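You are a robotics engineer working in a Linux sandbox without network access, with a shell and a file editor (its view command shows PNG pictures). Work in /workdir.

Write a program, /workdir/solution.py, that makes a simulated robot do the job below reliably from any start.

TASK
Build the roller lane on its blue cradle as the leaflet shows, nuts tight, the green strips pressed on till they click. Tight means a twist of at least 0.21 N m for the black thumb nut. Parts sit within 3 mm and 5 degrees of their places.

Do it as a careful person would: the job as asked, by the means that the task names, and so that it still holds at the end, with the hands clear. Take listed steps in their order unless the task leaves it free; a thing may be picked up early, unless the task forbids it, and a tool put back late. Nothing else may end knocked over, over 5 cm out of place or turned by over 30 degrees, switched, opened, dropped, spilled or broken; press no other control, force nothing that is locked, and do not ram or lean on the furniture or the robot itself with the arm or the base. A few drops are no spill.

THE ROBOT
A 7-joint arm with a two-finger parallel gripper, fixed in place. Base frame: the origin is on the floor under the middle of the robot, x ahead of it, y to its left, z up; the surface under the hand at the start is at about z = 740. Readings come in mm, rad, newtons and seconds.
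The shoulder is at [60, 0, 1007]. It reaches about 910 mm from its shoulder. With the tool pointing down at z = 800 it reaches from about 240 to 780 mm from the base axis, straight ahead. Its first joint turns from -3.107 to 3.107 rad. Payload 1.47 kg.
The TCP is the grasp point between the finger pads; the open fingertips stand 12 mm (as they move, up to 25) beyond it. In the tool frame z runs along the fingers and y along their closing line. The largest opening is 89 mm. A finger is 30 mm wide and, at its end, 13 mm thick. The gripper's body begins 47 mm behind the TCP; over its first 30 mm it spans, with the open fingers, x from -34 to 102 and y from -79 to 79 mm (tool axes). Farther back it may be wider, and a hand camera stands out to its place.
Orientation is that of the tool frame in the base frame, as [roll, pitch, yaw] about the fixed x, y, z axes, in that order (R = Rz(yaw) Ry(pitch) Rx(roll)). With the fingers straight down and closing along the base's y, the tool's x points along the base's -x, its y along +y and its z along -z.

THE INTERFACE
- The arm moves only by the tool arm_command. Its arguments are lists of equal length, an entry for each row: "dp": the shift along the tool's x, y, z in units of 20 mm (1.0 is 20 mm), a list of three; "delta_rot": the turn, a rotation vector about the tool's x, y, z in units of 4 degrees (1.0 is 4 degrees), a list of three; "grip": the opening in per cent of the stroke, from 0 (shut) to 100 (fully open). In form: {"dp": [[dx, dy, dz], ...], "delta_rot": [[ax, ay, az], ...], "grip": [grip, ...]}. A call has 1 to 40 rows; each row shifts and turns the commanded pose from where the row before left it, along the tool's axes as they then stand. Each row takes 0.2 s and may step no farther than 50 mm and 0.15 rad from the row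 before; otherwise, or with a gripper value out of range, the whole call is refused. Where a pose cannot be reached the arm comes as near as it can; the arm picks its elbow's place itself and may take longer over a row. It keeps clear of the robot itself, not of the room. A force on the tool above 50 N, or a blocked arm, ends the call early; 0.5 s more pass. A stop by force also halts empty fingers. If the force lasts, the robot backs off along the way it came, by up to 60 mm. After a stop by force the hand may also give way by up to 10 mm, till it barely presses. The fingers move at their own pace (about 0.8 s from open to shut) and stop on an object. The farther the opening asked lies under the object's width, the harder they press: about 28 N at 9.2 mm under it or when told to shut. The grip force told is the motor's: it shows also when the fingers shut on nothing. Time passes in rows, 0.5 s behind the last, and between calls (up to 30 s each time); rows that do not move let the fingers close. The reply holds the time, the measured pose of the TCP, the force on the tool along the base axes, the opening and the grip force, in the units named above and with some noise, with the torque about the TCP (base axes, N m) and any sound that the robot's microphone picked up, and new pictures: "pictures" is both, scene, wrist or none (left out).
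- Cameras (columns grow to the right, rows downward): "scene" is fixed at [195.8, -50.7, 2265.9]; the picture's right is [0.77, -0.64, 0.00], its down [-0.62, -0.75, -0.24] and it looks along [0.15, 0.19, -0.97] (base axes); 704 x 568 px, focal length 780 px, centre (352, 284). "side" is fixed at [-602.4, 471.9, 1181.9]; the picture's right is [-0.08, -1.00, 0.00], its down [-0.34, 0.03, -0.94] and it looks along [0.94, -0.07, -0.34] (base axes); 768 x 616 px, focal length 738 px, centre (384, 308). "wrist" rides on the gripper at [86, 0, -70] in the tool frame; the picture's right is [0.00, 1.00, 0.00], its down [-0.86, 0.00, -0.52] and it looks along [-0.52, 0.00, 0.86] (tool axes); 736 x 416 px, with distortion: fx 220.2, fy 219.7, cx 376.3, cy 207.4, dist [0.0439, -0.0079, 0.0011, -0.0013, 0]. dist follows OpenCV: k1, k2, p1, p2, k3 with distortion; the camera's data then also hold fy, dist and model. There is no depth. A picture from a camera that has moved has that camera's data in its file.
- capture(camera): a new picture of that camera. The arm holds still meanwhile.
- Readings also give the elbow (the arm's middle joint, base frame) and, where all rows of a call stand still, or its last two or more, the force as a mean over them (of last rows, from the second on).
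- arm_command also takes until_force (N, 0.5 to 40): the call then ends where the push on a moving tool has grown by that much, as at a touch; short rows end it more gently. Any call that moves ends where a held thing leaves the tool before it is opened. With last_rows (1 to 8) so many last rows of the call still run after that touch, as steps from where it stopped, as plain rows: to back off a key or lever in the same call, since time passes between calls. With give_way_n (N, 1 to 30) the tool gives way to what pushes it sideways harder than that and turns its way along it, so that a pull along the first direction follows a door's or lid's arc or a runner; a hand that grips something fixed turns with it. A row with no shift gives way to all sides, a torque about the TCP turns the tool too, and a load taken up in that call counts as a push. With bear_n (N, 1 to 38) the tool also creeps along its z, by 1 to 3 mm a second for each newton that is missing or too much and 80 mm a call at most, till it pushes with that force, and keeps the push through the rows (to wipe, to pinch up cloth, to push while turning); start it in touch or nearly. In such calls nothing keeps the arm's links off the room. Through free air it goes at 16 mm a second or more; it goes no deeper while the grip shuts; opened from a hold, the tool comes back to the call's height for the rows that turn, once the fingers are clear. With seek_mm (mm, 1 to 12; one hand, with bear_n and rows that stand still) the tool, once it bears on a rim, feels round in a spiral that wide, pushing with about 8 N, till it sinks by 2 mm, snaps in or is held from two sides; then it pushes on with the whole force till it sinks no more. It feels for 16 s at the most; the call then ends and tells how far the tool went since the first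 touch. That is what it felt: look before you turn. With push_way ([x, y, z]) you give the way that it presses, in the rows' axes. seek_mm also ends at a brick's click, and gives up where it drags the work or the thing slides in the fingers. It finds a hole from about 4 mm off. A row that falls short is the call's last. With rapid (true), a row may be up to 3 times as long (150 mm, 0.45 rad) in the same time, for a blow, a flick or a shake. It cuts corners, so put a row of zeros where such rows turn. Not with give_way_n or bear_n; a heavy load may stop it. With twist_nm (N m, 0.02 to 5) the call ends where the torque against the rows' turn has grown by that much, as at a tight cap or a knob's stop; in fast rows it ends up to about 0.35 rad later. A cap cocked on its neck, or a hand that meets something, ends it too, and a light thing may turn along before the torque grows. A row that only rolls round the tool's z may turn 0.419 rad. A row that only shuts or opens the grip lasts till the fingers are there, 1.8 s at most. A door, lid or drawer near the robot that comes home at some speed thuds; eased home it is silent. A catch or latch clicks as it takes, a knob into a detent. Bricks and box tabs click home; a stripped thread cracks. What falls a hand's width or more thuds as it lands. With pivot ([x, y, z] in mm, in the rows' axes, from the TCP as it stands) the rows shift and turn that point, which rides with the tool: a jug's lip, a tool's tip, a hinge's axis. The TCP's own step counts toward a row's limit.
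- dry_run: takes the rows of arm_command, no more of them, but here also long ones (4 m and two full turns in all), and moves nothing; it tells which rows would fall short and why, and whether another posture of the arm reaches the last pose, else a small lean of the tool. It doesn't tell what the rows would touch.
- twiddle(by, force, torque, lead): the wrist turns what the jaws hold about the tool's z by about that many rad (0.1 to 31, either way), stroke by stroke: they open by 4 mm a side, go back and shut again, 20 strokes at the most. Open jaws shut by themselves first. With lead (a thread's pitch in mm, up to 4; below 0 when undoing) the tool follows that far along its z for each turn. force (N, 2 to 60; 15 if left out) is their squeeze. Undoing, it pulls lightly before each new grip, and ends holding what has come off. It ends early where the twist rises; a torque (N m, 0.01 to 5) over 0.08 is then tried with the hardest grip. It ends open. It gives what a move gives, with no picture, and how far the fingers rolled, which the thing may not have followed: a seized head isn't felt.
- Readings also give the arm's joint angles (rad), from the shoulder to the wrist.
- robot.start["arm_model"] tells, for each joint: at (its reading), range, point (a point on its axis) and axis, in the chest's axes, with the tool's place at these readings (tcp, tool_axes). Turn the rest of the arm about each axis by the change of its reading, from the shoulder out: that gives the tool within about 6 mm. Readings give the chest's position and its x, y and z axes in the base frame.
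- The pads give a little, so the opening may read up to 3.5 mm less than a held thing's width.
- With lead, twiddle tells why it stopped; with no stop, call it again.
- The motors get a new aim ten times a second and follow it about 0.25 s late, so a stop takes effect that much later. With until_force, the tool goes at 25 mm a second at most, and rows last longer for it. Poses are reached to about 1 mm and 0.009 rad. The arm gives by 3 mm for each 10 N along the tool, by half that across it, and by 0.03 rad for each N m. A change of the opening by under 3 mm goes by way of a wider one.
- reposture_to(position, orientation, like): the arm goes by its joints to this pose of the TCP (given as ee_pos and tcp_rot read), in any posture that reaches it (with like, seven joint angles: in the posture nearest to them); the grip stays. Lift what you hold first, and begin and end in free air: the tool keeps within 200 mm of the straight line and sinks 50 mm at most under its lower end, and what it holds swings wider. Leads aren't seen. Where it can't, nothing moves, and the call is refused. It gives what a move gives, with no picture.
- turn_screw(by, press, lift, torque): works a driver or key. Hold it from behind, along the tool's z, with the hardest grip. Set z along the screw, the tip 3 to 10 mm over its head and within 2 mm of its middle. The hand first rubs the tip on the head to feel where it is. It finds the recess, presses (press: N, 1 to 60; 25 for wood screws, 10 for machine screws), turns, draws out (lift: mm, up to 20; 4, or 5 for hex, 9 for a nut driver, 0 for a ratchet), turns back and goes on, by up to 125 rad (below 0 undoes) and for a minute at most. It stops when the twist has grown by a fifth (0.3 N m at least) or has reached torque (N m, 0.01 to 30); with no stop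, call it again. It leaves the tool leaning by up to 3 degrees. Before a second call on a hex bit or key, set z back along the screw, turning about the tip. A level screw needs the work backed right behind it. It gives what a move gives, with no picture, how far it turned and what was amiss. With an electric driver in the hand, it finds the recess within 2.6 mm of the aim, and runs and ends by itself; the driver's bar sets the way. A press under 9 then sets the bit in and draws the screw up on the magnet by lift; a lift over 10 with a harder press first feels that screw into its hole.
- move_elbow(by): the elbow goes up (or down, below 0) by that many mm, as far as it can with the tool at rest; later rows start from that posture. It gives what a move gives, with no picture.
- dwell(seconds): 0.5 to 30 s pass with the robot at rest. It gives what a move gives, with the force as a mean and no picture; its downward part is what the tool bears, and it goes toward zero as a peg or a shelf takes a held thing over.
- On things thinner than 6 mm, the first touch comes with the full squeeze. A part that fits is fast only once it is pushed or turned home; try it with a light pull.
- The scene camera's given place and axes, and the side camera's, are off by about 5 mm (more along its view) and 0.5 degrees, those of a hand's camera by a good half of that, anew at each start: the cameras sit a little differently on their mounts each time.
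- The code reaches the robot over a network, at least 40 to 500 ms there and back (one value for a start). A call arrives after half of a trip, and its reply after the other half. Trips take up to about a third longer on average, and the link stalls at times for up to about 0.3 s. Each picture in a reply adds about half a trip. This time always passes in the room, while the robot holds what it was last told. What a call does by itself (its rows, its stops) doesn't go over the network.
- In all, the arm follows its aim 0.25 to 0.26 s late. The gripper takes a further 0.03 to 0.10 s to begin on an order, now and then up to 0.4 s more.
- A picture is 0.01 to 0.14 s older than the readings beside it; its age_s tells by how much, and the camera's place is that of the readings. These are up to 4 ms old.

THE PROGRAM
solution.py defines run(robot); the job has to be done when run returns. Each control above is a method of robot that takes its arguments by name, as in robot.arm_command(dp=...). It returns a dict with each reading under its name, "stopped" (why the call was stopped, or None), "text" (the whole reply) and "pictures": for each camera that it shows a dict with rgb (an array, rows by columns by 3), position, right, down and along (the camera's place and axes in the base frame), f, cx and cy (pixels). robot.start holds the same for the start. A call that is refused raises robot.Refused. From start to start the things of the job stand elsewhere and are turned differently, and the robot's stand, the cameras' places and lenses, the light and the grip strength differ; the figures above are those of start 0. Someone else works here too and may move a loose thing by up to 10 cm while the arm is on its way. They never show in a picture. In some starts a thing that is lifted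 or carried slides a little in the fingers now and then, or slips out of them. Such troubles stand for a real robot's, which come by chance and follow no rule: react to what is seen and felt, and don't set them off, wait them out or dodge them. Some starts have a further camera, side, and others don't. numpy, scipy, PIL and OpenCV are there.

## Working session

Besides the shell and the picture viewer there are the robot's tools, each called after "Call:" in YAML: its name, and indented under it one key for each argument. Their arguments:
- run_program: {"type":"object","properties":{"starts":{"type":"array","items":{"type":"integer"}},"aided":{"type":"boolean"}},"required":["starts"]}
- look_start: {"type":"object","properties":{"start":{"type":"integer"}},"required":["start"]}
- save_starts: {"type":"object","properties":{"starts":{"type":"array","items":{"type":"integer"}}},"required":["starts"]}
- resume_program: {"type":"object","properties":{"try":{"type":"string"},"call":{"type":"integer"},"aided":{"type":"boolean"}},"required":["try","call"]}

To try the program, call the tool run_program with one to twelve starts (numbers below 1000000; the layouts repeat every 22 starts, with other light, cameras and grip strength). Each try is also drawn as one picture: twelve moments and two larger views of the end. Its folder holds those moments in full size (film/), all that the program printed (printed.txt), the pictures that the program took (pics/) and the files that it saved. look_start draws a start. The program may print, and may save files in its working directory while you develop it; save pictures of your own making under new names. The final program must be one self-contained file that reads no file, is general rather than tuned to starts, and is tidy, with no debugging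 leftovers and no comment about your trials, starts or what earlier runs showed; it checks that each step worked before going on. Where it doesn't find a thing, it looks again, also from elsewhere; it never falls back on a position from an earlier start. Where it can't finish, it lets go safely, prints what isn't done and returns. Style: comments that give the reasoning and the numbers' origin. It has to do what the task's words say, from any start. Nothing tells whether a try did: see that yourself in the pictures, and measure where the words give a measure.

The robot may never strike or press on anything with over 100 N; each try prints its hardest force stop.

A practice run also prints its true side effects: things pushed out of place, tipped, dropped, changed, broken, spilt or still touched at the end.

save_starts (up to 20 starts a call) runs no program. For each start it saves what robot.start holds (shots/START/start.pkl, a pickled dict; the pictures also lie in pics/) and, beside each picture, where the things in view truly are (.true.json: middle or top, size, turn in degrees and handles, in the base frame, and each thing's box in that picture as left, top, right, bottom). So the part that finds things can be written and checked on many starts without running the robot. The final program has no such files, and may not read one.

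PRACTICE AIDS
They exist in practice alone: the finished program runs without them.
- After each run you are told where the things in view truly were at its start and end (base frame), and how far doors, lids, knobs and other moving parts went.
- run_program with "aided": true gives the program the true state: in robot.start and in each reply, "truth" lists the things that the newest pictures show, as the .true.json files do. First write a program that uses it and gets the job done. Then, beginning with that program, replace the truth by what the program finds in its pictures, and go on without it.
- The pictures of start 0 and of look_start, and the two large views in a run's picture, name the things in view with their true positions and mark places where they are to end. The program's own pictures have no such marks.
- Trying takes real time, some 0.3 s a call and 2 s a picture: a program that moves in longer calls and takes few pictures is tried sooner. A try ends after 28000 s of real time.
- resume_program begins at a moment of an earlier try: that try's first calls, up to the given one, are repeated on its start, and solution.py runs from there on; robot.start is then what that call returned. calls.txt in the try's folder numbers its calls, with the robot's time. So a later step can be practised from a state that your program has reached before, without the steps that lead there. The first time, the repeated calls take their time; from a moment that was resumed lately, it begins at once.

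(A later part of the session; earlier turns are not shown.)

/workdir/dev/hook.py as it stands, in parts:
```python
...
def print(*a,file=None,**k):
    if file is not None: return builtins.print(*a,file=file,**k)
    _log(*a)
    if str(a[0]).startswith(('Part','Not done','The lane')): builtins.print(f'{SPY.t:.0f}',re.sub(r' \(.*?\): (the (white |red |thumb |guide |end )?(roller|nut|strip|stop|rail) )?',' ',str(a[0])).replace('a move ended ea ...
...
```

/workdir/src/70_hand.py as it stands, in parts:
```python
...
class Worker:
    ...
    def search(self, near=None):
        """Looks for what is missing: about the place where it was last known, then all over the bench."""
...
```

```bash
cd /workdir; export OMP_NUM_THREADS=1 OPENBLAS_NUM_THREADS=1; for s in 258 260; do echo == $s; sed -n '/STEP 15/,/STEP 17/p' runs/031_start$s/log.txt | cut -c1-170; done; cat src/10_geom.py | sed -n 1,80p
```

```text
== 258
1582 #870 p189 ==== STEP 15 guide strip
1596 #882 p195   follow 6 cradle [-2.2 -5.2 -0.1] y0.1 p0.2 r-0.1 m0.59 moved 0.1 
1596 #882 p195   measure 6 white roller [-139.    -6.7   46.2] y86.8 p9.8 r0.3 m0.84 moved 9.7 
1604 #888 p198   measure 3 white roller [-138.9   -6.6   46.5] y87.4 p9.6 r0.0 m0.81 moved 10.6 
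1611 #894 p201   measure 3 white roller [-139.2   -6.8   46.3] y87.3 p9.2 r0.0 m0.92 moved 0.4 
Part 15 (guide strip): the white roller does not sit right.
1619 #900 p204   follow 3 cradle [-2.  -5.3 -0.2] y0.2 p0.2 r-0.1 m0.67 moved 0.3 
1619 #900 p204 ==== STEP 7 white roller
1619 #900 p204 PICK white roller [-139.2   -6.8   46.3] y87.3 p9.2 r0.0
1630 #908 p207   measure 3 white roller [-138.8   -6.7   46.4] y87.3 p9.5 r-0.0 m0.85 moved 0.4 
1630 #908 p207   plan white roller [ 4.4  6.1 18.7] dir [-0.17, -0.3, -0.94] 34 cost 4.7 roll 15 0.9s
1634 #911 p208   follow 1 white roller [-139.    -8.    46.4] y87.4 p9.5 r-0.0 m0.91 moved 1.4 
1634 #911 p208   measure 4 white roller [-138.8   -7.    46.3] y87.3 p9.4 r-0.0 m0.90 moved 0.3 
1645 #918 p208   feel False [-137.3   -7.9   65.7] y87.2 p9.3 r-17.7 F [0.6, -0.1, -0.8] M [0.01, 0.0, -0.06]
1650 #921 p208   feel False [-142.1   -5.9   67.6] y90.0 p0.1 r-0.2 F [-0.3, 0.2, -1.1] M [0.02, 0.0, 0.01]
1650 #922 p209   slide [0. 0. 0.] 0 deg planned 
1650 #922 p209   cradle match 0.36 share 0.13
1658 #924 p209   feel True [-142.2   -5.3   38.5] y90.5 p0.1 r-0.1 F [-2.9, 1.2, 1.8] M [0.06, -0.02, 0.06]
1667 #932 p212   measure 3 white roller [-141.2   -5.6   37.1] y90.3 p-0.0 r0.1 m0.85 moved 1.1 
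1667 #932 p212 ==== STEP 15 guide strip
1680 #944 p218   follow 6 cradle [-2.1 -5.1 -0.1] y0.1 p0.2 r-0.1 m0.61 moved 0.3 
1680 #944 p218   measure 6 white roller [-141.8   -5.1   37.7] y90.3 p0.1 r0.1 m0.78 moved 0.7 
1680 #944 p218   measure 6 white roller [-102.2   -6.    37.7] y90.3 p0.1 r0.1 m0.86 moved 0.8 
1680 #944 p218   measure 6 white roller [-61.6  -5.3  37.8] y-89.6 p-0.1 r-0.1 m0.90 moved 1.0 
1680 #944 p218   measure 6 white roller [-22.6  -5.5  37.5] y90.3 p0.1 r0.1 m0.92 moved 0.4 
1680 #944 p218   measure 6 red roller [17.8 -6.  37. ] y-89.7 p-0.0 r-0.1 m0.74 moved 0.6 
1680 #944 p218   measure 6 white roller [57.9 -5.  37.4] y-89.6 p-0.1 r-0.1 m0.90 moved 0.8 
1680 #944 p218   measure 6 white roller [97.6 -4.6 37.6] y90.4 p0.1 r0.1 m0.92 moved 0.8 
1680 #944 p218   measure 6 red roller [138.8  -4.7  37.3] y-89.9 p-0.1 r-0.1 m0.84 moved 0.8 
1680 #944 p218 PICK guide strip [362.2  60.3   0. ] y89.7 p-0.1 r-3.8
1693 #952 p221   measure 3 guide strip [361.   60.1  -0.2] y89.7 p0.0 r0.1 m0.98 moved 1.1 
1699 #956 p222   follow 1 guide strip [360.9  30.3  -0.1] y89.6 p0.0 r0.1 m1.00 moved 29.9 
1699 #956 p222 SEARCH [697.8  13.1 751.5]
1709 #964 p225 discover 3 False 0s missing {'guide strip': 1}
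1709 #964 p225   guesses guide strip [(np.float64(0.85), '[360.9  60.2  -0.1] y89.7 p0.1 r0.1'), (np.float64(0.05), '[384.1  76.5  47.2] y88.2 p3.0 r-4.0')]
1721 #970 p228   guesses guide strip [(np.float64(0.79), '[360.9  59.9  -0.3] y89.7 p0.0 r0.1'), (np.float64(0.05), '[386.5  81.3  48.9] y89.8 p5.2 r-7.6'), (np.float64(0
1721 #970 p228 discover 3 True 5s missing {}
       guide strip [360.9  59.9  -0.3] y89.7 p0.0 r0.1
Part 15 (guide strip): the guide strip was not under the hand.
1735 #976 p231   follow 3 cradle [-2.  -5.2 -0.1] y0.2 p0.2 r-0.1 m0.71 moved 0.1 
1735 #976 p231 ==== STEP 15 guide strip
1750 #988 p237   follow 6 cradle [-2.1 -5.2 -0.1] y0.2 p0.2 r-0.0 m0.62 moved 0.1 
1750 #988 p237   measure 6 white roller [-141.6   -5.1   37.9] y90.3 p0.1 r0.1 m0.81 moved 0.3 
1750 #988 p237   measure 6 white roller [-102.2   -5.7   37.9] y90.3 p0.0 r0.1 m0.86 moved 0.5 
1750 #988 p237   measure 6 white roller [-61.6  -5.3  37.9] y-89.7 p-0.1 r-0.1 m0.89 moved 0.2 
1750 #988 p237   measure 6 white roller [-22.7  -5.5  37.5] y90.3 p0.1 r0.1 m0.94 moved 0.1 
1750 #988 p237   measure 6 red roller [17.9 -6.  37.1] y-89.6 p-0.0 r-0.1 m0.72 moved 0.2 
1750 #988 p237   measure 6 white roller [57.9 -5.1 37.3] y-89.6 p-0.1 r-0.1 m0.89 moved 0.1 
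1750 #988 p237   measure 6 white roller [97.8 -4.8 37.4] y90.4 p0.1 r0.1 m0.88 moved 0.3 
1750 #988 p237   measure 6 red roller [138.8  -4.9  37.4] y-89.7 p-0.1 r-0.1 m0.81 moved 0.2 
1750 #988 p237 PICK guide strip [360.9  59.9  -0.3] y89.7 p0.0 r0.1
1764 #996 p240   measure 3 guide strip [360.9  59.8  -0. ] y89.7 p0.1 r0.1 m0.99 moved 0.3 
1770 #1000 p241   follow 1 guide strip [360.9  31.1  -0. ] y89.6 p0.1 r0.1 m1.00 moved 28.7 
1770 #1000 p241   measure 4 guide strip [361.   59.5  -0. ] y89.7 p0.1 r0.1 m0.99 moved 0.3 
1778 #1005 p241   feel False [359.9  60.1  19.7] y89.9 p-0.1 r0.2 F [-0.1, -0.1, -2.0] M [-0.02, -0.01, 0.03]
1787 #1009 p241   feel False [-0.2 45.  70.6] y-0.1 p0.2 r-0.1 F [0.2, -0.2, -0.3] M [0.01, 0.0, -0.01]
1787 #1010 p242   cradle match 0.64 share 0.18
      1797.6 #1015 arm_ n=34 {'until_force': 10} p=[427.6, 260.0, 818.3] F=[0.2, 1.1, 0.5] M=[0.01, -0.02, 0.03] w=9.8 q3=0.21 q7=1.44 ['heard: snap', 'stopped in row 27:
1798 #1015 p242   feel True [-4.  43.8 44.3] y-0.0 p-0.2 r-0.0 F [0.2, 1.1, 0.5] M [0.01, -0.02, 0.03]
1809 #1023 p245   measure 3 guide strip [-2.2 43.8 44.2] y0.1 p-0.0 r1.1 m0.89 moved 0.7 
1809 #1023 p245 ==== STEP 16 guide strip
1809 #1023 p245 PICK guide strip [396.   59.2  -0.2] y90.1 p0.0 r0.1
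1822 #1031 p248   measure 3 guide strip [396.4  59.1  -0.2] y90.2 p-0.0 r0.1 m0.99 moved 0.5 
1828 #1035 p249   follow 1 guide strip [396.3  29.7  -0.1] y90.1 p0.0 r0.1 m1.00 moved 29.4 
1828 #1035 p249 SEARCH [722.  -12.7 751.5]
1838 #1043 p252 discover 3 False 0s missing {'guide strip': 1}
1838 #1043 p252   guesses guide strip [(np.float64(0.84), '[396.3  59.   -0.2] y90.2 p0.0 r0.0'), (np.float64(0.03), '[422.5 137.1  58.6] y90.1 p0.2 r15.9'), (np.float64(
1851 #1049 p255   guesses guide strip [(np.float64(0.82), '[396.2  59.2  -0.2] y90.2 p-0.0 r0.1')]
1851 #1049 p255 discover 3 True 4s missing {}
       guide strip [396.2  59.2  -0.2] y90.2 p-0.0 r0.1
Part 16 (guide strip): the guide strip was not under the hand.
1864 #1055 p258   follow 3 cradle [-2.1 -5.3 -0.1] y0.2 p0.1 r-0.0 m0.69 moved 0.1 
1864 #1055 p258 ==== STEP 16 guide strip
1864 #1055 p258 PICK guide strip [396.2  59.2  -0.2] y90.2 p-0.0 r0.1
1874 #1063 p261   measure 3 guide strip [396.1  59.1  -0.4] y90.2 p0.0 r0.2 m0.99 moved 0.3 
1880 #1067 p262   follow 1 guide strip [396.2  56.8  -0.4] y90.1 p0.1 r0.2 m0.99 moved 2.3 
1880 #1067 p262   measure 4 guide strip [396.1  59.1  -0.4] y90.2 p0.0 r0.2 m0.99 moved 0.1 
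1888 #1071 p262   feel False [395.2  57.9  20. ] y90.0 p-0.2 r0.3 F [0.5, 0.3, -0.1] M [0.0, 0.0, 0.03]
1895 #1074 p262   feel False [ -1.6 -55.5  71.5] y0.5 p-0.1 r0.0 F [0.1, -0.4, -0.6] M [-0.02, -0.02, -0.01]
1895 #1075 p263   cradle match 0.47 share 0.17
      1905.4 #1080 arm_ n=34 {'until_force': 10} p=[359.6, 188.3, 818.3] F=[-3.5, 0.2, 1.3] M=[0.09, 0.12, -0.01] w=10.1 q3=0.34 q7=1.29 ['heard: snap', 'stopped in row 2
1905 #1080 p263   feel True [ -3.  -55.   44.2] y0.1 p-0.2 r-0.1 F [-3.5, 0.2, 1.3] M [0.09, 0.12, -0.01]
1917 #1088 p266   measure 3 guide strip [ -1.6 -55.7  44.9] y0.2 p-0.1 r-1.8 m0.89 moved 1.4 
1917 #1088 p266 ==== STEP 17 end stop
== 260
1340 #820 p173 ==== STEP 15 guide strip
1352 #832 p179   follow 6 cradle [ 1.7 -4.6 -0. ] y1.0 p0.1 r-0.2 m0.54 moved 0.3 
1352 #832 p179   measure 6 white roller [-138.9   -6.9   37.4] y91.7 p0.1 r0.1 m0.84 moved 1.2 
1352 #832 p179   measure 6 white roller [-99.   -6.2  37.4] y90.8 p0.1 r0.1 m0.90 moved 0.4 
1352 #832 p179   measure 6 white roller [-59.3  -5.4  37.3] y91.1 p0.1 r0.1 m0.81 moved 0.8 
1352 #832 p179   measure 6 white roller [-19.1  -4.6  37.1] y91.0 p0.1 r0.1 m0.87 moved 0.6 
1352 #832 p179   measure 6 red roller [21.8 -4.2 36.9] y91.2 p0.0 r0.1 m0.76 moved 0.3 
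1352 #832 p179   measure 6 white roller [61.3 -3.4 37.3] y90.9 p0.1 r0.1 m0.89 moved 0.7 
1352 #832 p179   measure 6 white roller [101.7  -2.5  37.4] y91.2 p0.0 r0.1 m0.90 moved 0.6 
1352 #832 p179   measure 6 red roller [141.7  -1.5  37.1] y90.8 p0.0 r0.1 m0.79 moved 1.4 
1352 #832 p179 PICK guide strip [426.6 159.8   1.4] y86.8 p0.0 r-4.3
1365 #840 p182   measure 3 guide strip [425.5 160.3  -0.3] y86.7 p0.0 r0.1 m0.99 moved 2.1 
1370 #844 p183   follow 1 guide strip [423.9 133.2  -0.2] y86.8 p0.0 r0.1 m1.00 moved 27.1 
1370 #844 p183 SEARCH [ 602.3 -393.6  751.6]
1379 #852 p186 discover 3 False 0s missing {'guide strip': 1}
1379 #852 p186   guesses guide strip [(np.float64(0.9), '[425.4 160.8  -0.4] y86.9 p-0.0 r0.1'), (np.float64(0.1), '[413.  180.4  68.9] y87.3 p2.9 r7.1'), (np.float64(0.0
1388 #858 p189   guesses guide strip [(np.float64(0.84), '[424.7 160.1  -1.4] y86.9 p-0.2 r0.0'), (np.float64(0.08), '[415.2 195.4  66.8] y87.4 p2.7 r-0.7'), (np.float64(
1388 #858 p189 discover 3 True 4s missing {}
       guide strip [424.7 160.1  -1.4] y86.9 p-0.2 r0.0
Part 15 (guide strip): the guide strip was not under the hand.
1399 #864 p192   follow 3 cradle [ 1.4 -4.8  0. ] y1.0 p0.2 r-0.2 m0.57 moved 0.3 
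1399 #864 p192 ==== STEP 15 guide strip
1410 #876 p198   follow 6 cradle [ 1.6 -4.7  0.1] y0.9 p0.2 r-0.2 m0.56 moved 0.2 
1410 #876 p198   measure 6 white roller [-138.6   -6.8   37.2] y91.7 p0.0 r0.1 m0.85 moved 0.6 
1410 #876 p198   measure 6 white roller [-98.9  -6.   37.2] y90.7 p0.1 r0.1 m0.89 moved 0.5 
1410 #876 p198   measure 6 white roller [-59.2  -5.4  37.1] y91.2 p0.0 r0.1 m0.83 moved 0.4 
1410 #876 p198   measure 6 white roller [-19.1  -4.6  37.1] y91.1 p0.0 r0.1 m0.86 moved 0.2 
1410 #876 p198   measure 6 red roller [21.9 -4.  37.2] y91.2 p0.0 r0.1 m0.75 moved 0.4 
1410 #876 p198   measure 6 white roller [61.3 -3.3 37.4] y91.0 p0.0 r0.1 m0.89 moved 0.2 
1410 #876 p198   measure 6 white roller [101.7  -2.7  37.3] y91.3 p0.0 r0.1 m0.85 moved 0.2 
1410 #876 p198   measure 6 red roller [141.7  -1.9  37. ] y90.8 p0.0 r0.1 m0.80 moved 0.4 
1410 #876 p198 PICK guide strip [424.7 160.1  -1.4] y86.9 p-0.2 r0.0
1421 #884 p201   measure 3 guide strip [425.9 158.6  -1.6] y86.7 p-0.1 r0.0 m0.99 moved 1.9 
1426 #888 p202   follow 1 guide strip [425.4 157.6  -1.5] y86.7 p-0.1 r0.0 m0.99 moved 1.1 
1426 #888 p202   measure 4 guide strip [425.5 157.9  -1. ] y86.8 p0.1 r-0.0 m0.97 moved 1.0 
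1434 #894 p202   feel False [424.9 158.3  19.6] y86.6 p0.0 r0.1 F [-0.2, -0.3, 0.2] M [-0.01, 0.04, 0.01]
1443 #898 p202   feel False [ 0.5 44.4 70.7] y-179.4 p-0.0 r0.3 F [0.9, 0.0, -1.0] M [-0.02, 0.01, -0.02]
1443 #899 p203   cradle match 0.52 share 0.18
1450 #901 p203   feel True [ 0.5 45.1 43.1] y-179.2 p0.1 r0.3 F [-1.6, 1.1, 1.4] M [0.43, 0.05, 0.19]
1452 #902 p203   feel False [ 0.5 44.9 48.6] y-179.4 p-0.0 r0.2 F [0.0, 0.1, -1.0] M [0.0, 0.01, 0.04]
1460 #905 p203   feel True [ 0.3 44.5 43.1] y-179.1 p-0.0 r0.2 F [1.1, 0.0, -0.7] M [-0.05, -0.03, 0.08]
1462 #906 p203   feel True [ 0.3 44.6 45.4] y-179.1 p-0.2 r-0.0 F [-0.1, 0.5, -1.0] M [-0.01, -0.03, 0.01]
1471 #914 p206   measure 3 guide strip [-4.  44.2 43.9] y-179.0 p-0.2 r-0.6 m0.87 moved 4.7 
1478 #920 p209   measure 3 guide strip [-3.9 44.3 42.9] y-179.1 p-0.1 r-1.7 m0.87 moved 1.0 
Part 15 (guide strip): the guide strip does not sit right.
1483 #926 p212   follow 3 cradle [ 1.6 -4.5  0. ] y1.0 p0.2 r-0.2 m0.58 moved 0.2 
1483 #926 p212 ==== STEP 15 guide strip
1495 #938 p218   follow 6 cradle [ 1.5 -4.7 -0. ] y1.0 p0.2 r-0.2 m0.56 moved 0.2 
1495 #938 p218   measure 6 white roller [-138.8   -7.5   37.2] y91.5 p0.1 r0.1 m0.88 moved 0.5 
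1495 #938 p218   measure 6 white roller [-99.   -5.8  37.2] y90.7 p0.0 r0.1 m0.92 moved 0.4 
1495 #938 p218   measure 6 white roller [-59.3  -6.   37.2] y91.2 p0.1 r0.1 m0.86 moved 0.4 
1495 #938 p218   measure 6 white roller [-19.1  -5.2  37.1] y91.0 p0.0 r0.1 m0.90 moved 0.5 
1495 #938 p218   measure 6 red roller [21.9 -4.1 37. ] y91.2 p-0.0 r0.1 m0.74 moved 0.2 
1495 #938 p218   measure 6 white roller [61.3 -3.9 37.3] y90.9 p0.0 r0.1 m0.90 moved 0.6 
1495 #938 p218   measure 6 white roller [101.7  -2.3  37.3] y91.1 p0.0 r0.1 m0.90 moved 0.4 
1495 #938 p218   measure 6 red roller [141.6  -1.9  37. ] y90.7 p0.0 r0.1 m0.74 moved 0.0 
1495 #938 p218 PICK guide strip [-3.9 44.3 42.9] y-179.1 p-0.1 r-1.7
1506 #946 p221   measure 3 guide strip [-3.9 44.1 43.6] y-179.0 p-0.1 r-0.6 m0.86 moved 0.7 
1506 #946 p221   follow 3 tray [-295.5   64.6   -0.4] y-0.1 p-0.3 r-0.1 m0.70 moved 1.5 
1506 #946 p221   plan guide strip [ 4.3  0.  36.2] dir [-0.17, 0.0, -0.98] 26 cost 3.8 roll -86 0.7s
1512 #949 p222   follow 1 guide strip [-4.4 44.3 43.6] y-179.1 p-0.1 r-0.6 m1.00 moved 0.6 
1512 #949 p222   measure 4 guide strip [-3.9 44.  43.5] y-179.1 p-0.2 r-0.2 m0.92 moved 0.1 
1520 #955 p222   feel False [-3.  43.6 63.7] y-179.0 p-0.1 r-0.5 F [-0.2, 0.4, -0.7] M [-0.01, 0.02, -0.01]
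1523 #958 p222   feel False [-0.7 45.2 70.5] y-178.9 p-0.2 r0.3 F [-0.1, -0.4, -0.6] M [-0.01, 0.03, 0.0]
1523 #959 p223   cradle match 0.49 share 0.16
      1532.0 #963 arm_ n=34 {'until_force': 10} p=[485.5, 36.1, 820.2] F=[3.3, -1.1, 0.6] M=[0.01, -0.01, -0.01] w=9.8 q3=0.18 q7=-1.20 ['heard: snap', 'stopped in row 28
1532 #963 p223   feel True [ 0.3 44.8 43.5] y-179.0 p-0.2 r0.2 F [3.3, -1.1, 0.6] M [0.01, -0.01, -0.01]
1542 #971 p226   measure 3 guide strip [ 0.1 44.5 44. ] y-179.0 p-0.2 r-0.6 m0.83 moved 0.7 
1542 #971 p226 ==== STEP 16 guide strip
1542 #971 p226 PICK guide strip [356.5  57.1  -0.2] y89.8 p-0.1 r-3.4
1550 #979 p229   measure 3 guide strip [355.9  57.4   0. ] y89.8 p0.0 r0.1 m0.98 moved 0.8 
1555 #983 p230   follow 1 guide strip [355.6  28.5  -0. ] y89.8 p0.1 r0.1 m1.00 moved 28.9 
1555 #983 p230 SEARCH [ 499.2 -324.2  751.8]
1564 #991 p233   follow 3 tray [-298.5   64.5   -0.4] y-0.0 p-0.3 r-0.0 m0.75 moved 3.0 
1564 #991 p233 discover 3 False 0s missing {'guide strip': 1}
1564 #991 p233   guesses guide strip [(np.float64(0.73), '[356.4  56.5  -0.3] y89.7 p0.1 r0.1'), (np.float64(0.03), '[384.2 139.4  59. ] y89.7 p0.1 r16.6')]
1573 #997 p236   guesses guide strip [(np.float64(0.67), '[356.3  37.4  -0.9] y89.7 p-0.2 r0.1'), (np.float64(0.25), '[341.4  46.1  -1.6] y89.7 p-0.1 r85.0'), (np.float64
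1573 #997 p236 discover 3 True 4s missing {}
       guide strip [356.3  37.4  -0.9] y89.7 p-0.2 r0.1
Part 16 (guide strip): the guide strip was not under the hand.
1584 #1003 p239   follow 3 cradle [ 1.8 -4.3 -0. ] y0.9 p0.2 r-0.2 m0.61 moved 0.5 
1584 #1003 p239 ==== STEP 16 guide strip
1584 #1003 p239 PICK guide strip [356.3  37.4  -0.9] y89.7 p-0.2 r0.1
1593 #1011 p242   measure 3 guide strip [356.1  56.3  -0.7] y89.6 p-0.1 r0.1 m0.99 moved 18.9 
1598 #1015 p243   follow 1 guide strip [355.6  55.   -0.7] y89.8 p-0.0 r0.1 m0.99 moved 1.4 
1598 #1015 p243   measure 4 guide strip [355.8  55.9  -1. ] y89.8 p-0.2 r0.0 m0.96 moved 0.6 
1605 #1019 p243   feel False [355.4  56.2  19.1] y89.9 p-0.1 r0.2 F [0.3, -1.1, -0.2] M [-0.02, 0.01, -0.01]
1613 #1023 p243   feel False [  1.9 -54.8  70.3] y-179.2 p-0.2 r0.1 F [-0.2, 0.4, -1.0] M [0.03, 0.02, 0.02]
1613 #1024 p244   cradle match 0.52 share 0.20
1621 #1027 p244   feel True [  2.7 -53.3  42.9] y-179.0 p-0.2 r0.1 F [1.5, -0.4, 2.0] M [-0.36, -0.01, -0.09]
1623 #1028 p244   feel False [  2.6 -53.6  49.5] y-179.1 p-0.1 r0.1 F [-0.6, 0.8, -1.3] M [0.02, -0.01, 0.02]
1632 #1034 p244   feel True [  2.7 -55.5  49. ] y-179.0 p-0.2 r0.1 F [0.2, -0.8, -0.3] M [-0.22, -0.05, -0.02]
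1634 #1035 p244   feel False [  3.  -55.7  55. ] y-179.1 p-0.1 r0.1 F [0.2, -0.2, -0.3] M [0.02, -0.01, -0.02]
      1644.8 #1041 arm_ n=34 {'until_force': 10} p=[387.9, 26.2, 817.6] F=[0.3, -5.7, -2.1] M=[0.06, 0.06, 0.07] w=10.1 q3=0.41 q7=-1.61 ['heard: snap', 'stopped in row 2
1645 #1041 p244   feel True [  5.6 -52.8  43.2] y-179.0 p-0.1 r0.1 F [0.3, -5.7, -2.1] M [0.06, 0.06, 0.07]
1655 #1049 p247   follow 3 cradle [ 1.6 -4.5 -0.2] y1.0 p0.1 r-0.1 m0.60 moved 0.3 
1661 #1055 p250   measure 3 guide strip [  2.6 -53.6  44.3] y-179.0 p0.1 r1.3 m0.90 moved 0.5 
1661 #1055 p250 ==== STEP 17 end stop
# ---------------------------------------------------------------- geometry
# Lengths are in mm, and a pose is a 4 x 4 matrix in the base frame unless said otherwise.

UP = np.array([0.0, 0.0, 1.0])
BENCH = 740.0                       # height of the bench top, from the task


def frame(p=(0, 0, 0), R=None):
    T = np.eye(4)
    T[:3, 3] = p
    if R is not None:
        T[:3, :3] = R
    return T


def spin(axis, degrees):
    """A turn about the x, y or z axis (0, 1, 2)."""
    return frame(R=Rotation.from_rotvec(np.eye(3)[axis] * np.radians(degrees)).as_matrix())


def shift(x=0.0, y=0.0, z=0.0):
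    return frame((x, y, z))


def lifted(T, dz):
    return shift(z=dz) @ T


def apply(T, points):
    return np.asarray(points, float) @ T[:3, :3].T + T[:3, 3]


def unit(v):
    v = np.asarray(v, float)
    return v / np.maximum(np.linalg.norm(v, axis=-1, keepdims=True), 1e-9)


def nudged(T, d):
    """T shifted by d[:3] and turned by d[3:] (rad), both in its own axes."""
    return T @ frame(d[:3], Rotation.from_rotvec(d[3:]).as_matrix())


def heading(v):
    return np.degrees(np.arctan2(v[1], v[0]))


def distance(A, B):
    return np.linalg.norm(A[:3, 3] - B[:3, 3])


def angle_between(A, B):
    return np.degrees(Rotation.from_matrix(A[:3, :3].T @ B[:3, :3]).magnitude())


def ramp(x, lo, hi):
    return np.clip((x - lo) / (hi - lo), 0, 1)


class Shape:
    """A thing made of boxes and cylinders, with points sampled along its edges.

    A box is (x0, x1, y0, y1, z0, z1), a cylinder (axis, centre, radius, from, to) and a hole the
    rim (centre, radius) in a face that looks up.  The first `painted` solids, boxes before
    cylinders, have the thing's colour; only their outline is sought by colour.  A thing of two
    colours has a second coat: the same solids, with the others painted."""

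    def __init__(self, colour=None, boxes=(), cylinders=(), holes=(), painted=None, step=4.0, coat=None):
        self.colour, self.step, self.coats = colour, step, [self, coat] if coat else [self]
        self.boxes = [np.array(b, float).reshape(3, 2) for b in boxes]
        self.cylinders = [(a, np.array(c, float), r, lo, hi) for a, c, r, lo, hi in cylinders]
        count = len(self.boxes) + len(self.cylinders)
        self.painted = np.arange(count + 1) < (count if painted is None else painted)
        self.painted[-1] = True                       # holes carry the index -1
        self.planes, self.corners, rows, flanks = [], [], [], []
        eye = np.eye(3)
        # An edge row holds a point, its tangent, the normals of its two faces and its solid.
        for k, b in enumerate(self.boxes):
            self.planes.append((np.vstack([-eye, eye]), np.r_[-b[:, 0], b[:, 1]]))
            self.corners.append(np.array(list(itertools.product(*b))))
            for a, i, j in itertools.product(range(3), (0, 1), (0, 1)):
```

```bash
cd /workdir; python - <<'E'
import glob,re
for f in sorted(glob.glob('runs/0[23]*/moves.txt')):
    L=open(f).read().split('\n')
    sn=sum('snap' in l for l in L); pulls=[(l.split()[1],'stopped in row' in l) for l in L if "{'until_force': 5}" in l and re.search(r'n=[67] ',l) and re.search(r'w=(9|10)\.',l)]
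    if pulls or sn!=2: print(f[5:-10],'snaps',sn,pulls)
E
```

```text
020_start17 snaps 0 []
020_start18 snaps 0 []
020_start2 snaps 1 []
020_start21 snaps 2 [('#802', False)]
021_start2 snaps 1 [('#82', False), ('#89', False)]
022_start17 snaps 0 []
023_start221 snaps 0 []
023_start224 snaps 2 [('#873', False), ('#913', False)]
023_start226 snaps 2 [('#990', False)]
023_start229 snaps 2 [('#842', False), ('#849', False), ('#853', False), ('#860', False), ('#866', False), ('#870', False), ('#876', False), ('#883', False)]
024_start221 snaps 0 []
025_start1 snaps 0 []
025_start4 snaps 0 []
025_start9 snaps 0 []
026_start230 snaps 2 [('#1222', False)]
026_start231 snaps 0 []
026_start232 snaps 0 []
026_start233 snaps 0 []
026_start236 snaps 0 []
026_start237 snaps 2 [('#1003', False), ('#1010', False), ('#1014', False), ('#1019', False), ('#1026', False), ('#1033', False), ('#1037', False), ('#1041', True), ('#1086', True), ('#1141', False), ('#1145', False), ('#1149', False), ('#1156', False), ('#1162', False), ('#1167', False), ('#1174', False), ('#1179', True)]
027_start241 snaps 0 []
027_start242 snaps 0 []
027_start243 snaps 0 []
027_start244 snaps 0 []
027_start245 snaps 0 []
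028_start241 snaps 0 []
029_start241 snaps 0 []
030_start254 snaps 2 [('#858', False), ('#862', False), ('#869', False)]
031_start257 snaps 2 [('#762', False), ('#767', False), ('#772', False)]
031_start259 snaps 0 []
031_start260 snaps 2 [('#902', False), ('#906', True), ('#1028', False), ('#1035', False)]
031_start263 snaps 0 []
031_start264 snaps 2 [('#807', False), ('#814', False), ('#821', False)]
031_start265 snaps 1 [('#766', True)]
```

```bash
cd /workdir; sed -n '/STEP 15/,/STEP 17/p' runs/031_start265/log.txt | grep -v "roller" | cut -c1-170; grep -E "#76[3-8] " runs/031_start265/moves.txt | cut -c1-300; echo; sed -n '/STEP 15/,/STEP 17/p' runs/026_start237/log.txt | grep -E "feel|Part|snap|STEP|measure 3 guide" | cut -c1-150
```

```text
1308 #726 p145 ==== STEP 15 guide strip
1323 #738 p151   follow 6 cradle [-1.4 -1.6 -0.1] y0.0 p0.1 r-0.1 m0.57 moved 0.1 
1323 #738 p151 PICK guide strip [353.9  92.1  -0.1] y86.2 p-0.0 r-3.5
1336 #746 p154   measure 3 guide strip [352.9  92.1  -0.5] y86.2 p-0.0 r0.2 m0.99 moved 1.1 
1342 #750 p155   follow 1 guide strip [352.6  91.7  -0.5] y86.2 p0.0 r0.2 m0.99 moved 0.5 
1342 #750 p155   measure 4 guide strip [352.7  92.1  -0.6] y86.2 p-0.1 r0.2 m0.98 moved 0.3 
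1352 #757 p155   feel False [352.9  93.   19.3] y86.2 p-0.0 r0.3 F [0.4, -0.9, -0.9] M [0.01, -0.02, -0.02]
1360 #761 p155   feel False [-0.8 47.6 70.5] y-179.9 p-0.1 r0.1 F [0.2, 0.0, -1.1] M [0.0, 0.0, 0.0]
1360 #762 p156   cradle match 0.52 share 0.20
1368 #765 p156   feel True [-2.1 48.5 43.7] y-180.0 p0.1 r0.1 F [-0.6, 0.4, 1.9] M [0.32, 0.03, 0.01]
1370 #766 p156   feel True [-1.3 48.5 45.1] y179.9 p-0.0 r0.1 F [-0.2, -1.3, 1.8] M [0.07, -0.04, -0.09]
1381 #774 p159   measure 3 guide strip [-2.6 48.5 45. ] y179.9 p0.0 r0.0 m0.88 moved 1.7 
1381 #774 p159 ==== STEP 16 guide strip
1381 #774 p159 PICK guide strip [410.3 132.3  -0.2] y94.9 p0.0 r-4.3
1391 #782 p162   measure 3 guide strip [408.7 131.9  -0.8] y94.9 p-0.0 r0.2 m0.99 moved 1.7 
1397 #786 p163   follow 1 guide strip [411.2 105.3  -0.8] y94.9 p0.0 r0.2 m0.99 moved 26.7 
1397 #786 p163 SEARCH [ 572.1 -378.1  751.4]
1409 #794 p166 discover 3 False 0s missing {'guide strip': 1}
1409 #794 p166   guesses guide strip [(np.float64(0.82), '[408.8 131.7  -0.9] y95.0 p-0.0 r0.2'), (np.float64(0.04), '[396.3 150.8  50.4] y94.9 p-0.2 r-11.7'), (np.float6
1420 #800 p169   guesses guide strip [(np.float64(0.8), '[408.8 131.9  -0.9] y94.9 p-0.1 r0.2'), (np.float64(0.03), '[428.  218.7  57.8] y94.8 p0.0 r18.1')]
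1420 #800 p169 discover 3 True 4s missing {}
       guide strip [408.8 131.9  -0.9] y94.9 p-0.1 r0.2
Part 16 (guide strip): the guide strip was not under the hand.
1432 #806 p172   follow 3 cradle [-1.3 -1.6 -0.1] y0.0 p0.1 r-0.1 m0.68 moved 0.0 
1432 #806 p172 ==== STEP 16 guide strip
1432 #806 p172 PICK guide strip [408.8 131.9  -0.9] y94.9 p-0.1 r0.2
1442 #814 p175   measure 3 guide strip [408.7 132.1  -0.8] y94.9 p-0.1 r0.2 m0.99 moved 0.3 
1448 #818 p176   follow 1 guide strip [409.  131.4  -0.7] y94.9 p-0.1 r0.2 m0.99 moved 0.8 
1448 #818 p176   measure 4 guide strip [408.9 131.8  -0.7] y94.9 p-0.0 r0.2 m0.99 moved 0.4 
1458 #825 p176   feel False [407.8 131.2  19.7] y94.9 p-0.1 r0.3 F [0.0, 0.5, -1.0] M [0.03, -0.01, 0.05]
1467 #829 p176   feel False [ -1.2 -50.5  71. ] y-180.0 p-0.1 r-0.0 F [-1.4, -0.4, -0.1] M [-0.02, 0.03, -0.03]
1467 #830 p177   cradle match 0.65 share 0.20
      1474.6 #833 arm_ n=34 {'until_force': 10} p=[389.8, 30.5, 817.4] F=[3.9, -3.8, -0.6] M=[0.04, 0.04, 0.09] w=9.9 q3=0.55 q7=-1.62 ['heard: snap', 'stopped in row 24:
1475 #833 p177   feel True [  0.5 -50.4  43.9] y-179.9 p-0.0 r0.0 F [3.9, -3.8, -0.6] M [0.04, 0.04, 0.09]
1486 #841 p180   measure 3 guide strip [ -0.7 -50.7  44.7] y-179.7 p0.1 r1.8 m0.86 moved 1.0 
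1486 #841 p180 ==== STEP 17 end stop
1361.3 #763 arm_ n=1  p=[486.8, 30.2, 839.7] F=[0.7, -1.0, 0.3] M=[0.01, 0.04, 0.02] w=10.1 q3=0.46 q7=-1.46 
1362.3 #764 arm_ n=1  p=[488.1, 30.7, 839.7] F=[0.0, -0.1, -0.1] M=[-0.01, -0.02, 0.01] w=10.1 q3=0.46 q7=-1.46 
1368.5 #765 arm_ n=34 {'until_force': 10} p=[488.7, 31.5, 818.4] F=[-0.6, 0.4, 1.9] M=[0.32, 0.03, 0.01] w=10.1 q3=0.46 q7=-1.43 ['stopped in row 27: the force on the tool changed by as much as was asked; the commanded pose now lies on the r']
1369.8 #766 arm_ n=7 {'until_force': 5} p=[488.7, 30.8, 819.8] F=[-0.2, -1.3, 1.8] M=[0.07, -0.04, -0.09] w=10.1 q3=0.45 q7=-1.43 ['stopped in row 3: the force on the tool changed by as much as was asked; the commanded pose now lies on the ro']
1371.0 #767 arm_ n=1  p=[488.7, 31.0, 819.4] F=[-0.7, 0.4, 0.3] M=[0.01, 0.02, -0.04] w=16.3 q3=0.45 q7=-1.43 
1372.5 #768 arm_ n=4  p=[489.0, 31.8, 848.4] F=[0.3, 0.1, -1.4] M=[0.03, 0.0, 0.02] w=16.3 q3=0.46 q7=-1.47 

1447 #832 p174 ==== STEP 15 guide strip
1477 #852 p183   measure 3 guide strip [369.8  57.    1. ] y82.6 p0.0 r-0.0 m0.98 moved 0.2  err[-0.4 -0.1  0.2] yaw -0.3 tilt 0 
1491 #860 p184   feel False [369.7  56.5  21.2] y82.6 p0.1 r-0.1 F [1.0, 0.6, -0.9] M [0.01, 0.0, -0.01]
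Part 15 (guide strip): a move ended early (chaos guide strip).
1538 #887 p193 ==== STEP 15 guide strip
1564 #907 p202   measure 3 guide strip [ 2.7 49.6 45.3] y-0.2 p0.0 r2.3 m0.85 moved 0.2  err[ 0.  -1.  -0.1] yaw -0.1 tilt 0 
1579 #917 p203   feel False [ 2.7 48.1 65.9] y0.0 p-0.1 r-0.3 F [1.0, 0.4, -0.5] M [-0.03, -0.04, -0.01]
1582 #920 p203   feel False [ 2.6 49.7 67.6] y-0.1 p-0.0 r0.2 F [0.9, -0.2, -1.4] M [0.0, 0.0, 0.0]
      1590.4 #924 arm_ n=30 {'until_force': 10} p=[358.3, 330.1, 818.3] F=[0.6, 0.0, 0.2] M=[-0.03, -0.01, -0.06] w=10.0 q3=0.17 q7=-1.49 ['heard: sna
1590 #924 p204   feel True [ 2.9 49.8 43.9] y-0.1 p-0.1 r0.2 F [0.6, 0.0, 0.2] M [-0.03, -0.01, -0.06]
1601 #932 p207   measure 3 guide strip [ 2.8 49.2 44.1] y-0.2 p0.1 r0.4 m0.89 moved 0.1  err[ 0.1 -1.  -0.3] yaw -0.1 tilt 0 
1601 #932 p207 ==== STEP 16 guide strip
1611 #940 p210   measure 3 guide strip [480.5 121.8   1.1] y86.7 p-0.0 r-0.0 m0.99 moved 0.3  err[0.2 0.4 0.2] yaw -0.3 tilt 0 
1626 #951 p211   feel False [480.7 122.3  21.7] y86.6 p-0.0 r-0.0 F [-0.6, 0.5, 0.6] M [0.04, -0.01, 0.01]
Part 16 (guide strip): a move ended early (chaos guide strip).
1672 #976 p220 ==== STEP 16 guide strip
1684 #984 p223   measure 3 guide strip [448.1  44.8   0.9] y94.2 p-0.1 r-0.1 m0.77 moved 8.4  no truth
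1699 #995 p224   feel False [447.6  46.1  20. ] y94.1 p-0.0 r0.0 F [-0.3, 0.2, -0.7] M [-0.04, 0.05, -0.03]
1709 #999 p224   feel False [  2.4 -48.9  67.1] y179.8 p0.1 r0.0 F [-1.0, 0.0, -1.0] M [-0.03, -0.01, 0.01]
1716 #1002 p225   feel True [  1.2 -49.3  43.7] y179.8 p0.1 r0.0 F [-0.2, -0.2, -1.1] M [-0.04, 0.0, 0.11]
1718 #1003 p225   feel False [  1.5 -48.3  50.8] y179.8 p0.1 r0.0 F [-0.3, -0.5, 0.6] M [-0.03, -0.05, 0.0]
1728 #1009 p225   feel True [  1.7 -49.9  44. ] y179.9 p0.1 r-0.0 F [-0.1, 0.6, 1.0] M [0.03, 0.0, 0.03]
1730 #1010 p225   feel False [  2.2 -50.6  50.2] y179.8 p0.1 r0.1 F [0.4, 0.7, -1.4] M [-0.02, -0.04, 0.01]
1737 #1013 p225   feel True [  1.8 -49.3  44.1] y179.9 p0.1 r0.4 F [-1.6, -1.8, 1.4] M [-0.02, 0.1, -0.04]
1739 #1014 p225   feel False [  2.  -48.8  50.5] y179.9 p0.1 r-0.1 F [-0.3, 0.2, -0.6] M [-0.04, -0.03, -0.01]
1748 #1018 p225   feel True [ -0.8 -49.8  44. ] y179.9 p0.1 r-0.1 F [0.2, 0.2, -0.2] M [-0.06, -0.02, -0.02]
1750 #1019 p225   feel False [ -0.6 -49.6  49.3] y179.9 p-0.1 r-0.1 F [-0.5, 0.1, -0.4] M [-0.01, -0.02, -0.01]
1760 #1025 p225   feel True [  5.6 -49.7  44.1] y179.9 p0.1 r-0.1 F [1.3, 0.2, 0.0] M [-0.03, -0.1, 0.05]
1762 #1026 p225   feel False [  5.  -50.9  49.8] y179.9 p-0.1 r-0.1 F [-0.1, 0.3, -0.9] M [-0.01, -0.03, 0.04]
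1771 #1032 p225   feel True [  2.5 -51.7  50.3] y179.9 p-0.1 r-0.1 F [0.4, 0.1, 0.0] M [0.01, -0.04, 0.0]
1773 #1033 p225   feel False [  1.8 -52.   56.8] y179.9 p-0.1 r-0.1 F [0.7, 0.0, -0.7] M [0.0, -0.01, 0.0]
1779 #1036 p225   feel True [  2.  -47.1  49.9] y179.9 p-0.1 r-0.1 F [0.4, -0.5, 0.5] M [-0.14, -0.16, 0.04]
1782 #1037 p225   feel False [  1.9 -47.6  56.9] y179.9 p-0.1 r-0.1 F [0.1, -0.3, -0.7] M [-0.06, -0.02, 0.0]
1789 #1040 p225   feel True [ -1.2 -49.7  43.9] y179.9 p0.1 r-0.1 F [0.3, 0.3, 0.8] M [-0.15, -0.2, -0.08]
1791 #1041 p225   feel True [ -0.5 -49.5  47.1] y179.9 p0.1 r-0.3 F [2.8, 1.7, -0.8] M [0.04, -0.05, 0.05]
1802 #1049 p228   measure 3 guide strip [ -8.8 -50.7  45. ] y180.0 p-0.0 r2.5 m0.71 moved 11.2  no truth
1809 #1055 p231   measure 3 guide strip [-16.3 -50.9  44.6] y180.0 p-0.0 r2.2 m0.73 moved 7.5  no truth
Part 16 (guide strip): the guide strip does not sit right.
1817 #1061 p234 ==== STEP 16 guide strip
1827 #1069 p237   measure 3 guide strip [-27.4 -50.8  44.9] y180.0 p-0.0 r2.3 m0.76 moved 11.2  no truth
1841 #1078 p238   feel False [-30.  -51.3  63.4] y179.9 p-0.2 r2.4 F [0.6, 0.3, -0.2] M [-0.01, -0.04, 0.03]
1845 #1081 p238   feel False [  2.8 -49.4  68.1] y179.9 p-0.1 r0.3 F [0.2, 0.2, 0.0] M [-0.02, -0.03, 0.02]
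1852 #1085 p239   feel True [  1.1 -49.7  43.9] y179.9 p0.2 r-0.0 F [0.0, -0.2, 1.4] M [-0.11, -0.1, -0.01]
1854 #1086 p239   feel True [  2.8 -50.   46.5] y179.9 p-0.3 r-0.2 F [-0.3, 1.0, -0.4] M [0.0, -0.02, 0.0]
1865 #1094 p242   measure 3 guide strip [ -5.4 -50.7  44.2] y180.0 p0.0 r1.3 m0.78 moved 8.2  err[-32.3   0.9  -0.3] yaw 0.0 tilt 0 
1872 #1100 p245   measure 3 guide strip [-15.7 -50.5  44.9] y179.9 p0.0 r2.1 m0.80 moved 10.3  err[-22.    0.6   0.5] yaw -0.0 tilt 0 
Part 16 (guide strip): the guide strip does not sit right.
1898 #1119 p254 ==== STEP 16 guide strip
1911 #1127 p257   measure 3 guide strip [-25.4 -50.9  44.5] y180.0 p-0.0 r2.1 m0.82 moved 9.7  err[-12.4   0.9   0.1] yaw 0.0 tilt 0 
1925 #1134 p258   feel False [-23.4 -51.4  65. ] y179.9 p0.1 r2.1 F [-1.3, -0.2, -1.0] M [0.0, -0.04, 0.0]
1929 #1137 p258   feel False [  1.7 -49.4  66.7] y-180.0 p-0.1 r0.2 F [-0.4, 0.2, -0.4] M [-0.03, -0.01, 0.0]
1935 #1140 p259   feel True [  2.4 -49.2  44.2] y179.9 p0.1 r-0.2 F [-0.2, -0.9, 0.5] M [0.07, 0.11, -0.03]
1937 #1141 p259   feel False [  2.3 -48.8  49.7] y-180.0 p-0.2 r-0.2 F [0.0, 0.3, -0.8] M [-0.01, -0.02, -0.01]
1945 #1144 p259   feel True [  1.7 -49.9  43.9] y179.9 p0.1 r-0.4 F [-0.4, 0.5, 0.9] M [0.14, 0.1, 0.12]
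1947 #1145 p259   feel False [  1.8 -49.7  50.7] y179.9 p-0.2 r-0.0 F [-0.6, 0.4, -0.2] M [0.03, -0.03, -0.02]
1954 #1148 p259   feel True [  1.7 -49.   44.1] y179.9 p0.1 r0.0 F [-0.3, -0.5, 0.2] M [0.1, 0.06, 0.0]
1956 #1149 p259   feel False [  2.8 -47.6  50.6] y179.9 p-0.2 r-0.0 F [-0.1, 0.5, -0.6] M [-0.01, -0.02, 0.02]
1966 #1155 p259   feel True [ -1.7 -49.8  44.1] y179.9 p-0.1 r0.1 F [-0.4, 0.3, 0.2] M [-0.03, 0.03, 0.02]
1968 #1156 p259   feel False [ -0.6 -50.   50.8] y179.9 p-0.2 r-0.0 F [0.3, -0.2, -0.4] M [0.04, 0.02, 0.01]
1978 #1161 p259   feel True [  4.8 -49.7  44. ] y179.9 p-0.1 r-0.0 F [1.1, 0.0, 0.1] M [-0.11, -0.07, 0.0]
1980 #1162 p259   feel False [  6.2 -50.2  50.5] y179.9 p-0.2 r-0.0 F [-0.3, 0.1, -0.1] M [0.0, -0.01, -0.01]
1987 #1166 p259   feel True [  2.3 -51.6  49.9] y179.9 p-0.2 r-0.1 F [0.9, -0.8, 0.2] M [-0.1, -0.09, -0.01]
1989 #1167 p259   feel False [  2.3 -52.9  55.6] y179.9 p-0.2 r-0.2 F [1.2, 0.1, 0.3] M [-0.01, -0.03, 0.01]
1998 #1173 p259   feel True [  2.3 -47.1  49.9] y179.9 p-0.2 r-0.1 F [-0.1, -0.4, 0.9] M [-0.08, -0.1, -0.03]
2000 #1174 p259   feel False [  2.6 -46.6  55.6] y179.9 p-0.2 r-0.2 F [-0.2, 1.0, -0.8] M [-0.03, -0.01, 0.01]
2009 #1178 p259   feel True [ -0.5 -49.7  43.6] y179.9 p-0.2 r-0.3 F [2.7, 2.4, 0.0] M [0.09, -0.02, 0.1]
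2010 #1179 p259   feel True [ -1.  -49.8  46.3] y179.9 p-0.2 r-0.4 F [2.2, 2.4, -0.4] M [0.09, -0.04, 0.03]
2020 #1187 p262   measure 3 guide strip [-14.6 -51.   44.2] y180.0 p-0.1 r1.9 m0.89 moved 16.8  err[ 0.9  1.  -0.3] yaw 0.1 tilt 0 
2027 #1193 p265   measure 3 guide strip [-14.5 -50.9  44.6] y179.9 p0.0 r2.2 m0.90 moved 0.4  err[0.9 0.9 0.2] yaw -0.0 tilt 0 
Part 16 (guide strip): the guide strip does not sit right.
2048 #1199 p268 ==== STEP 16 guide strip
2059 #1207 p271   measure 3 guide strip [-14.6 -51.2  44.1] y179.9 p0.0 r2.0 m0.90 moved 0.6  err[ 0.9  1.3 -0.3] yaw 0.0 tilt 0 
2072 #1214 p272   feel False [-13.1 -50.9  64. ] y179.9 p0.1 r2.3 F [0.1, -0.8, -0.4] M [0.0, -0.01, 0.02]
2076 #1217 p272   feel False [  1.8 -49.8  67.9] y179.9 p0.1 r-0.2 F [-0.1, 0.2, -1.1] M [-0.02, 0.03, -0.03]
      2084.9 #1223 arm_ n=30 {'until_force': 10} p=[287.6, 260.4, 818.1] F=[0.7, 0.9, -3.1] M=[0.0, 0.12, -0.02] w=10.1 q3=-0.07 q7=-1.50 ['heard: sna
2085 #1223 p273   feel True [  3.4 -49.5  44.1] y179.9 p0.1 r-0.1 F [0.7, 0.9, -3.1] M [0.0, 0.12, -0.02]
2096 #1231 p276   measure 3 guide strip [  3.1 -50.9  44.4] y179.9 p0.0 r2.0 m0.90 moved 1.4  err[ 0.1  1.  -0.1] yaw 0.0 tilt 0 
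2096 #1231 p276 ==== STEP 17 end stop
```

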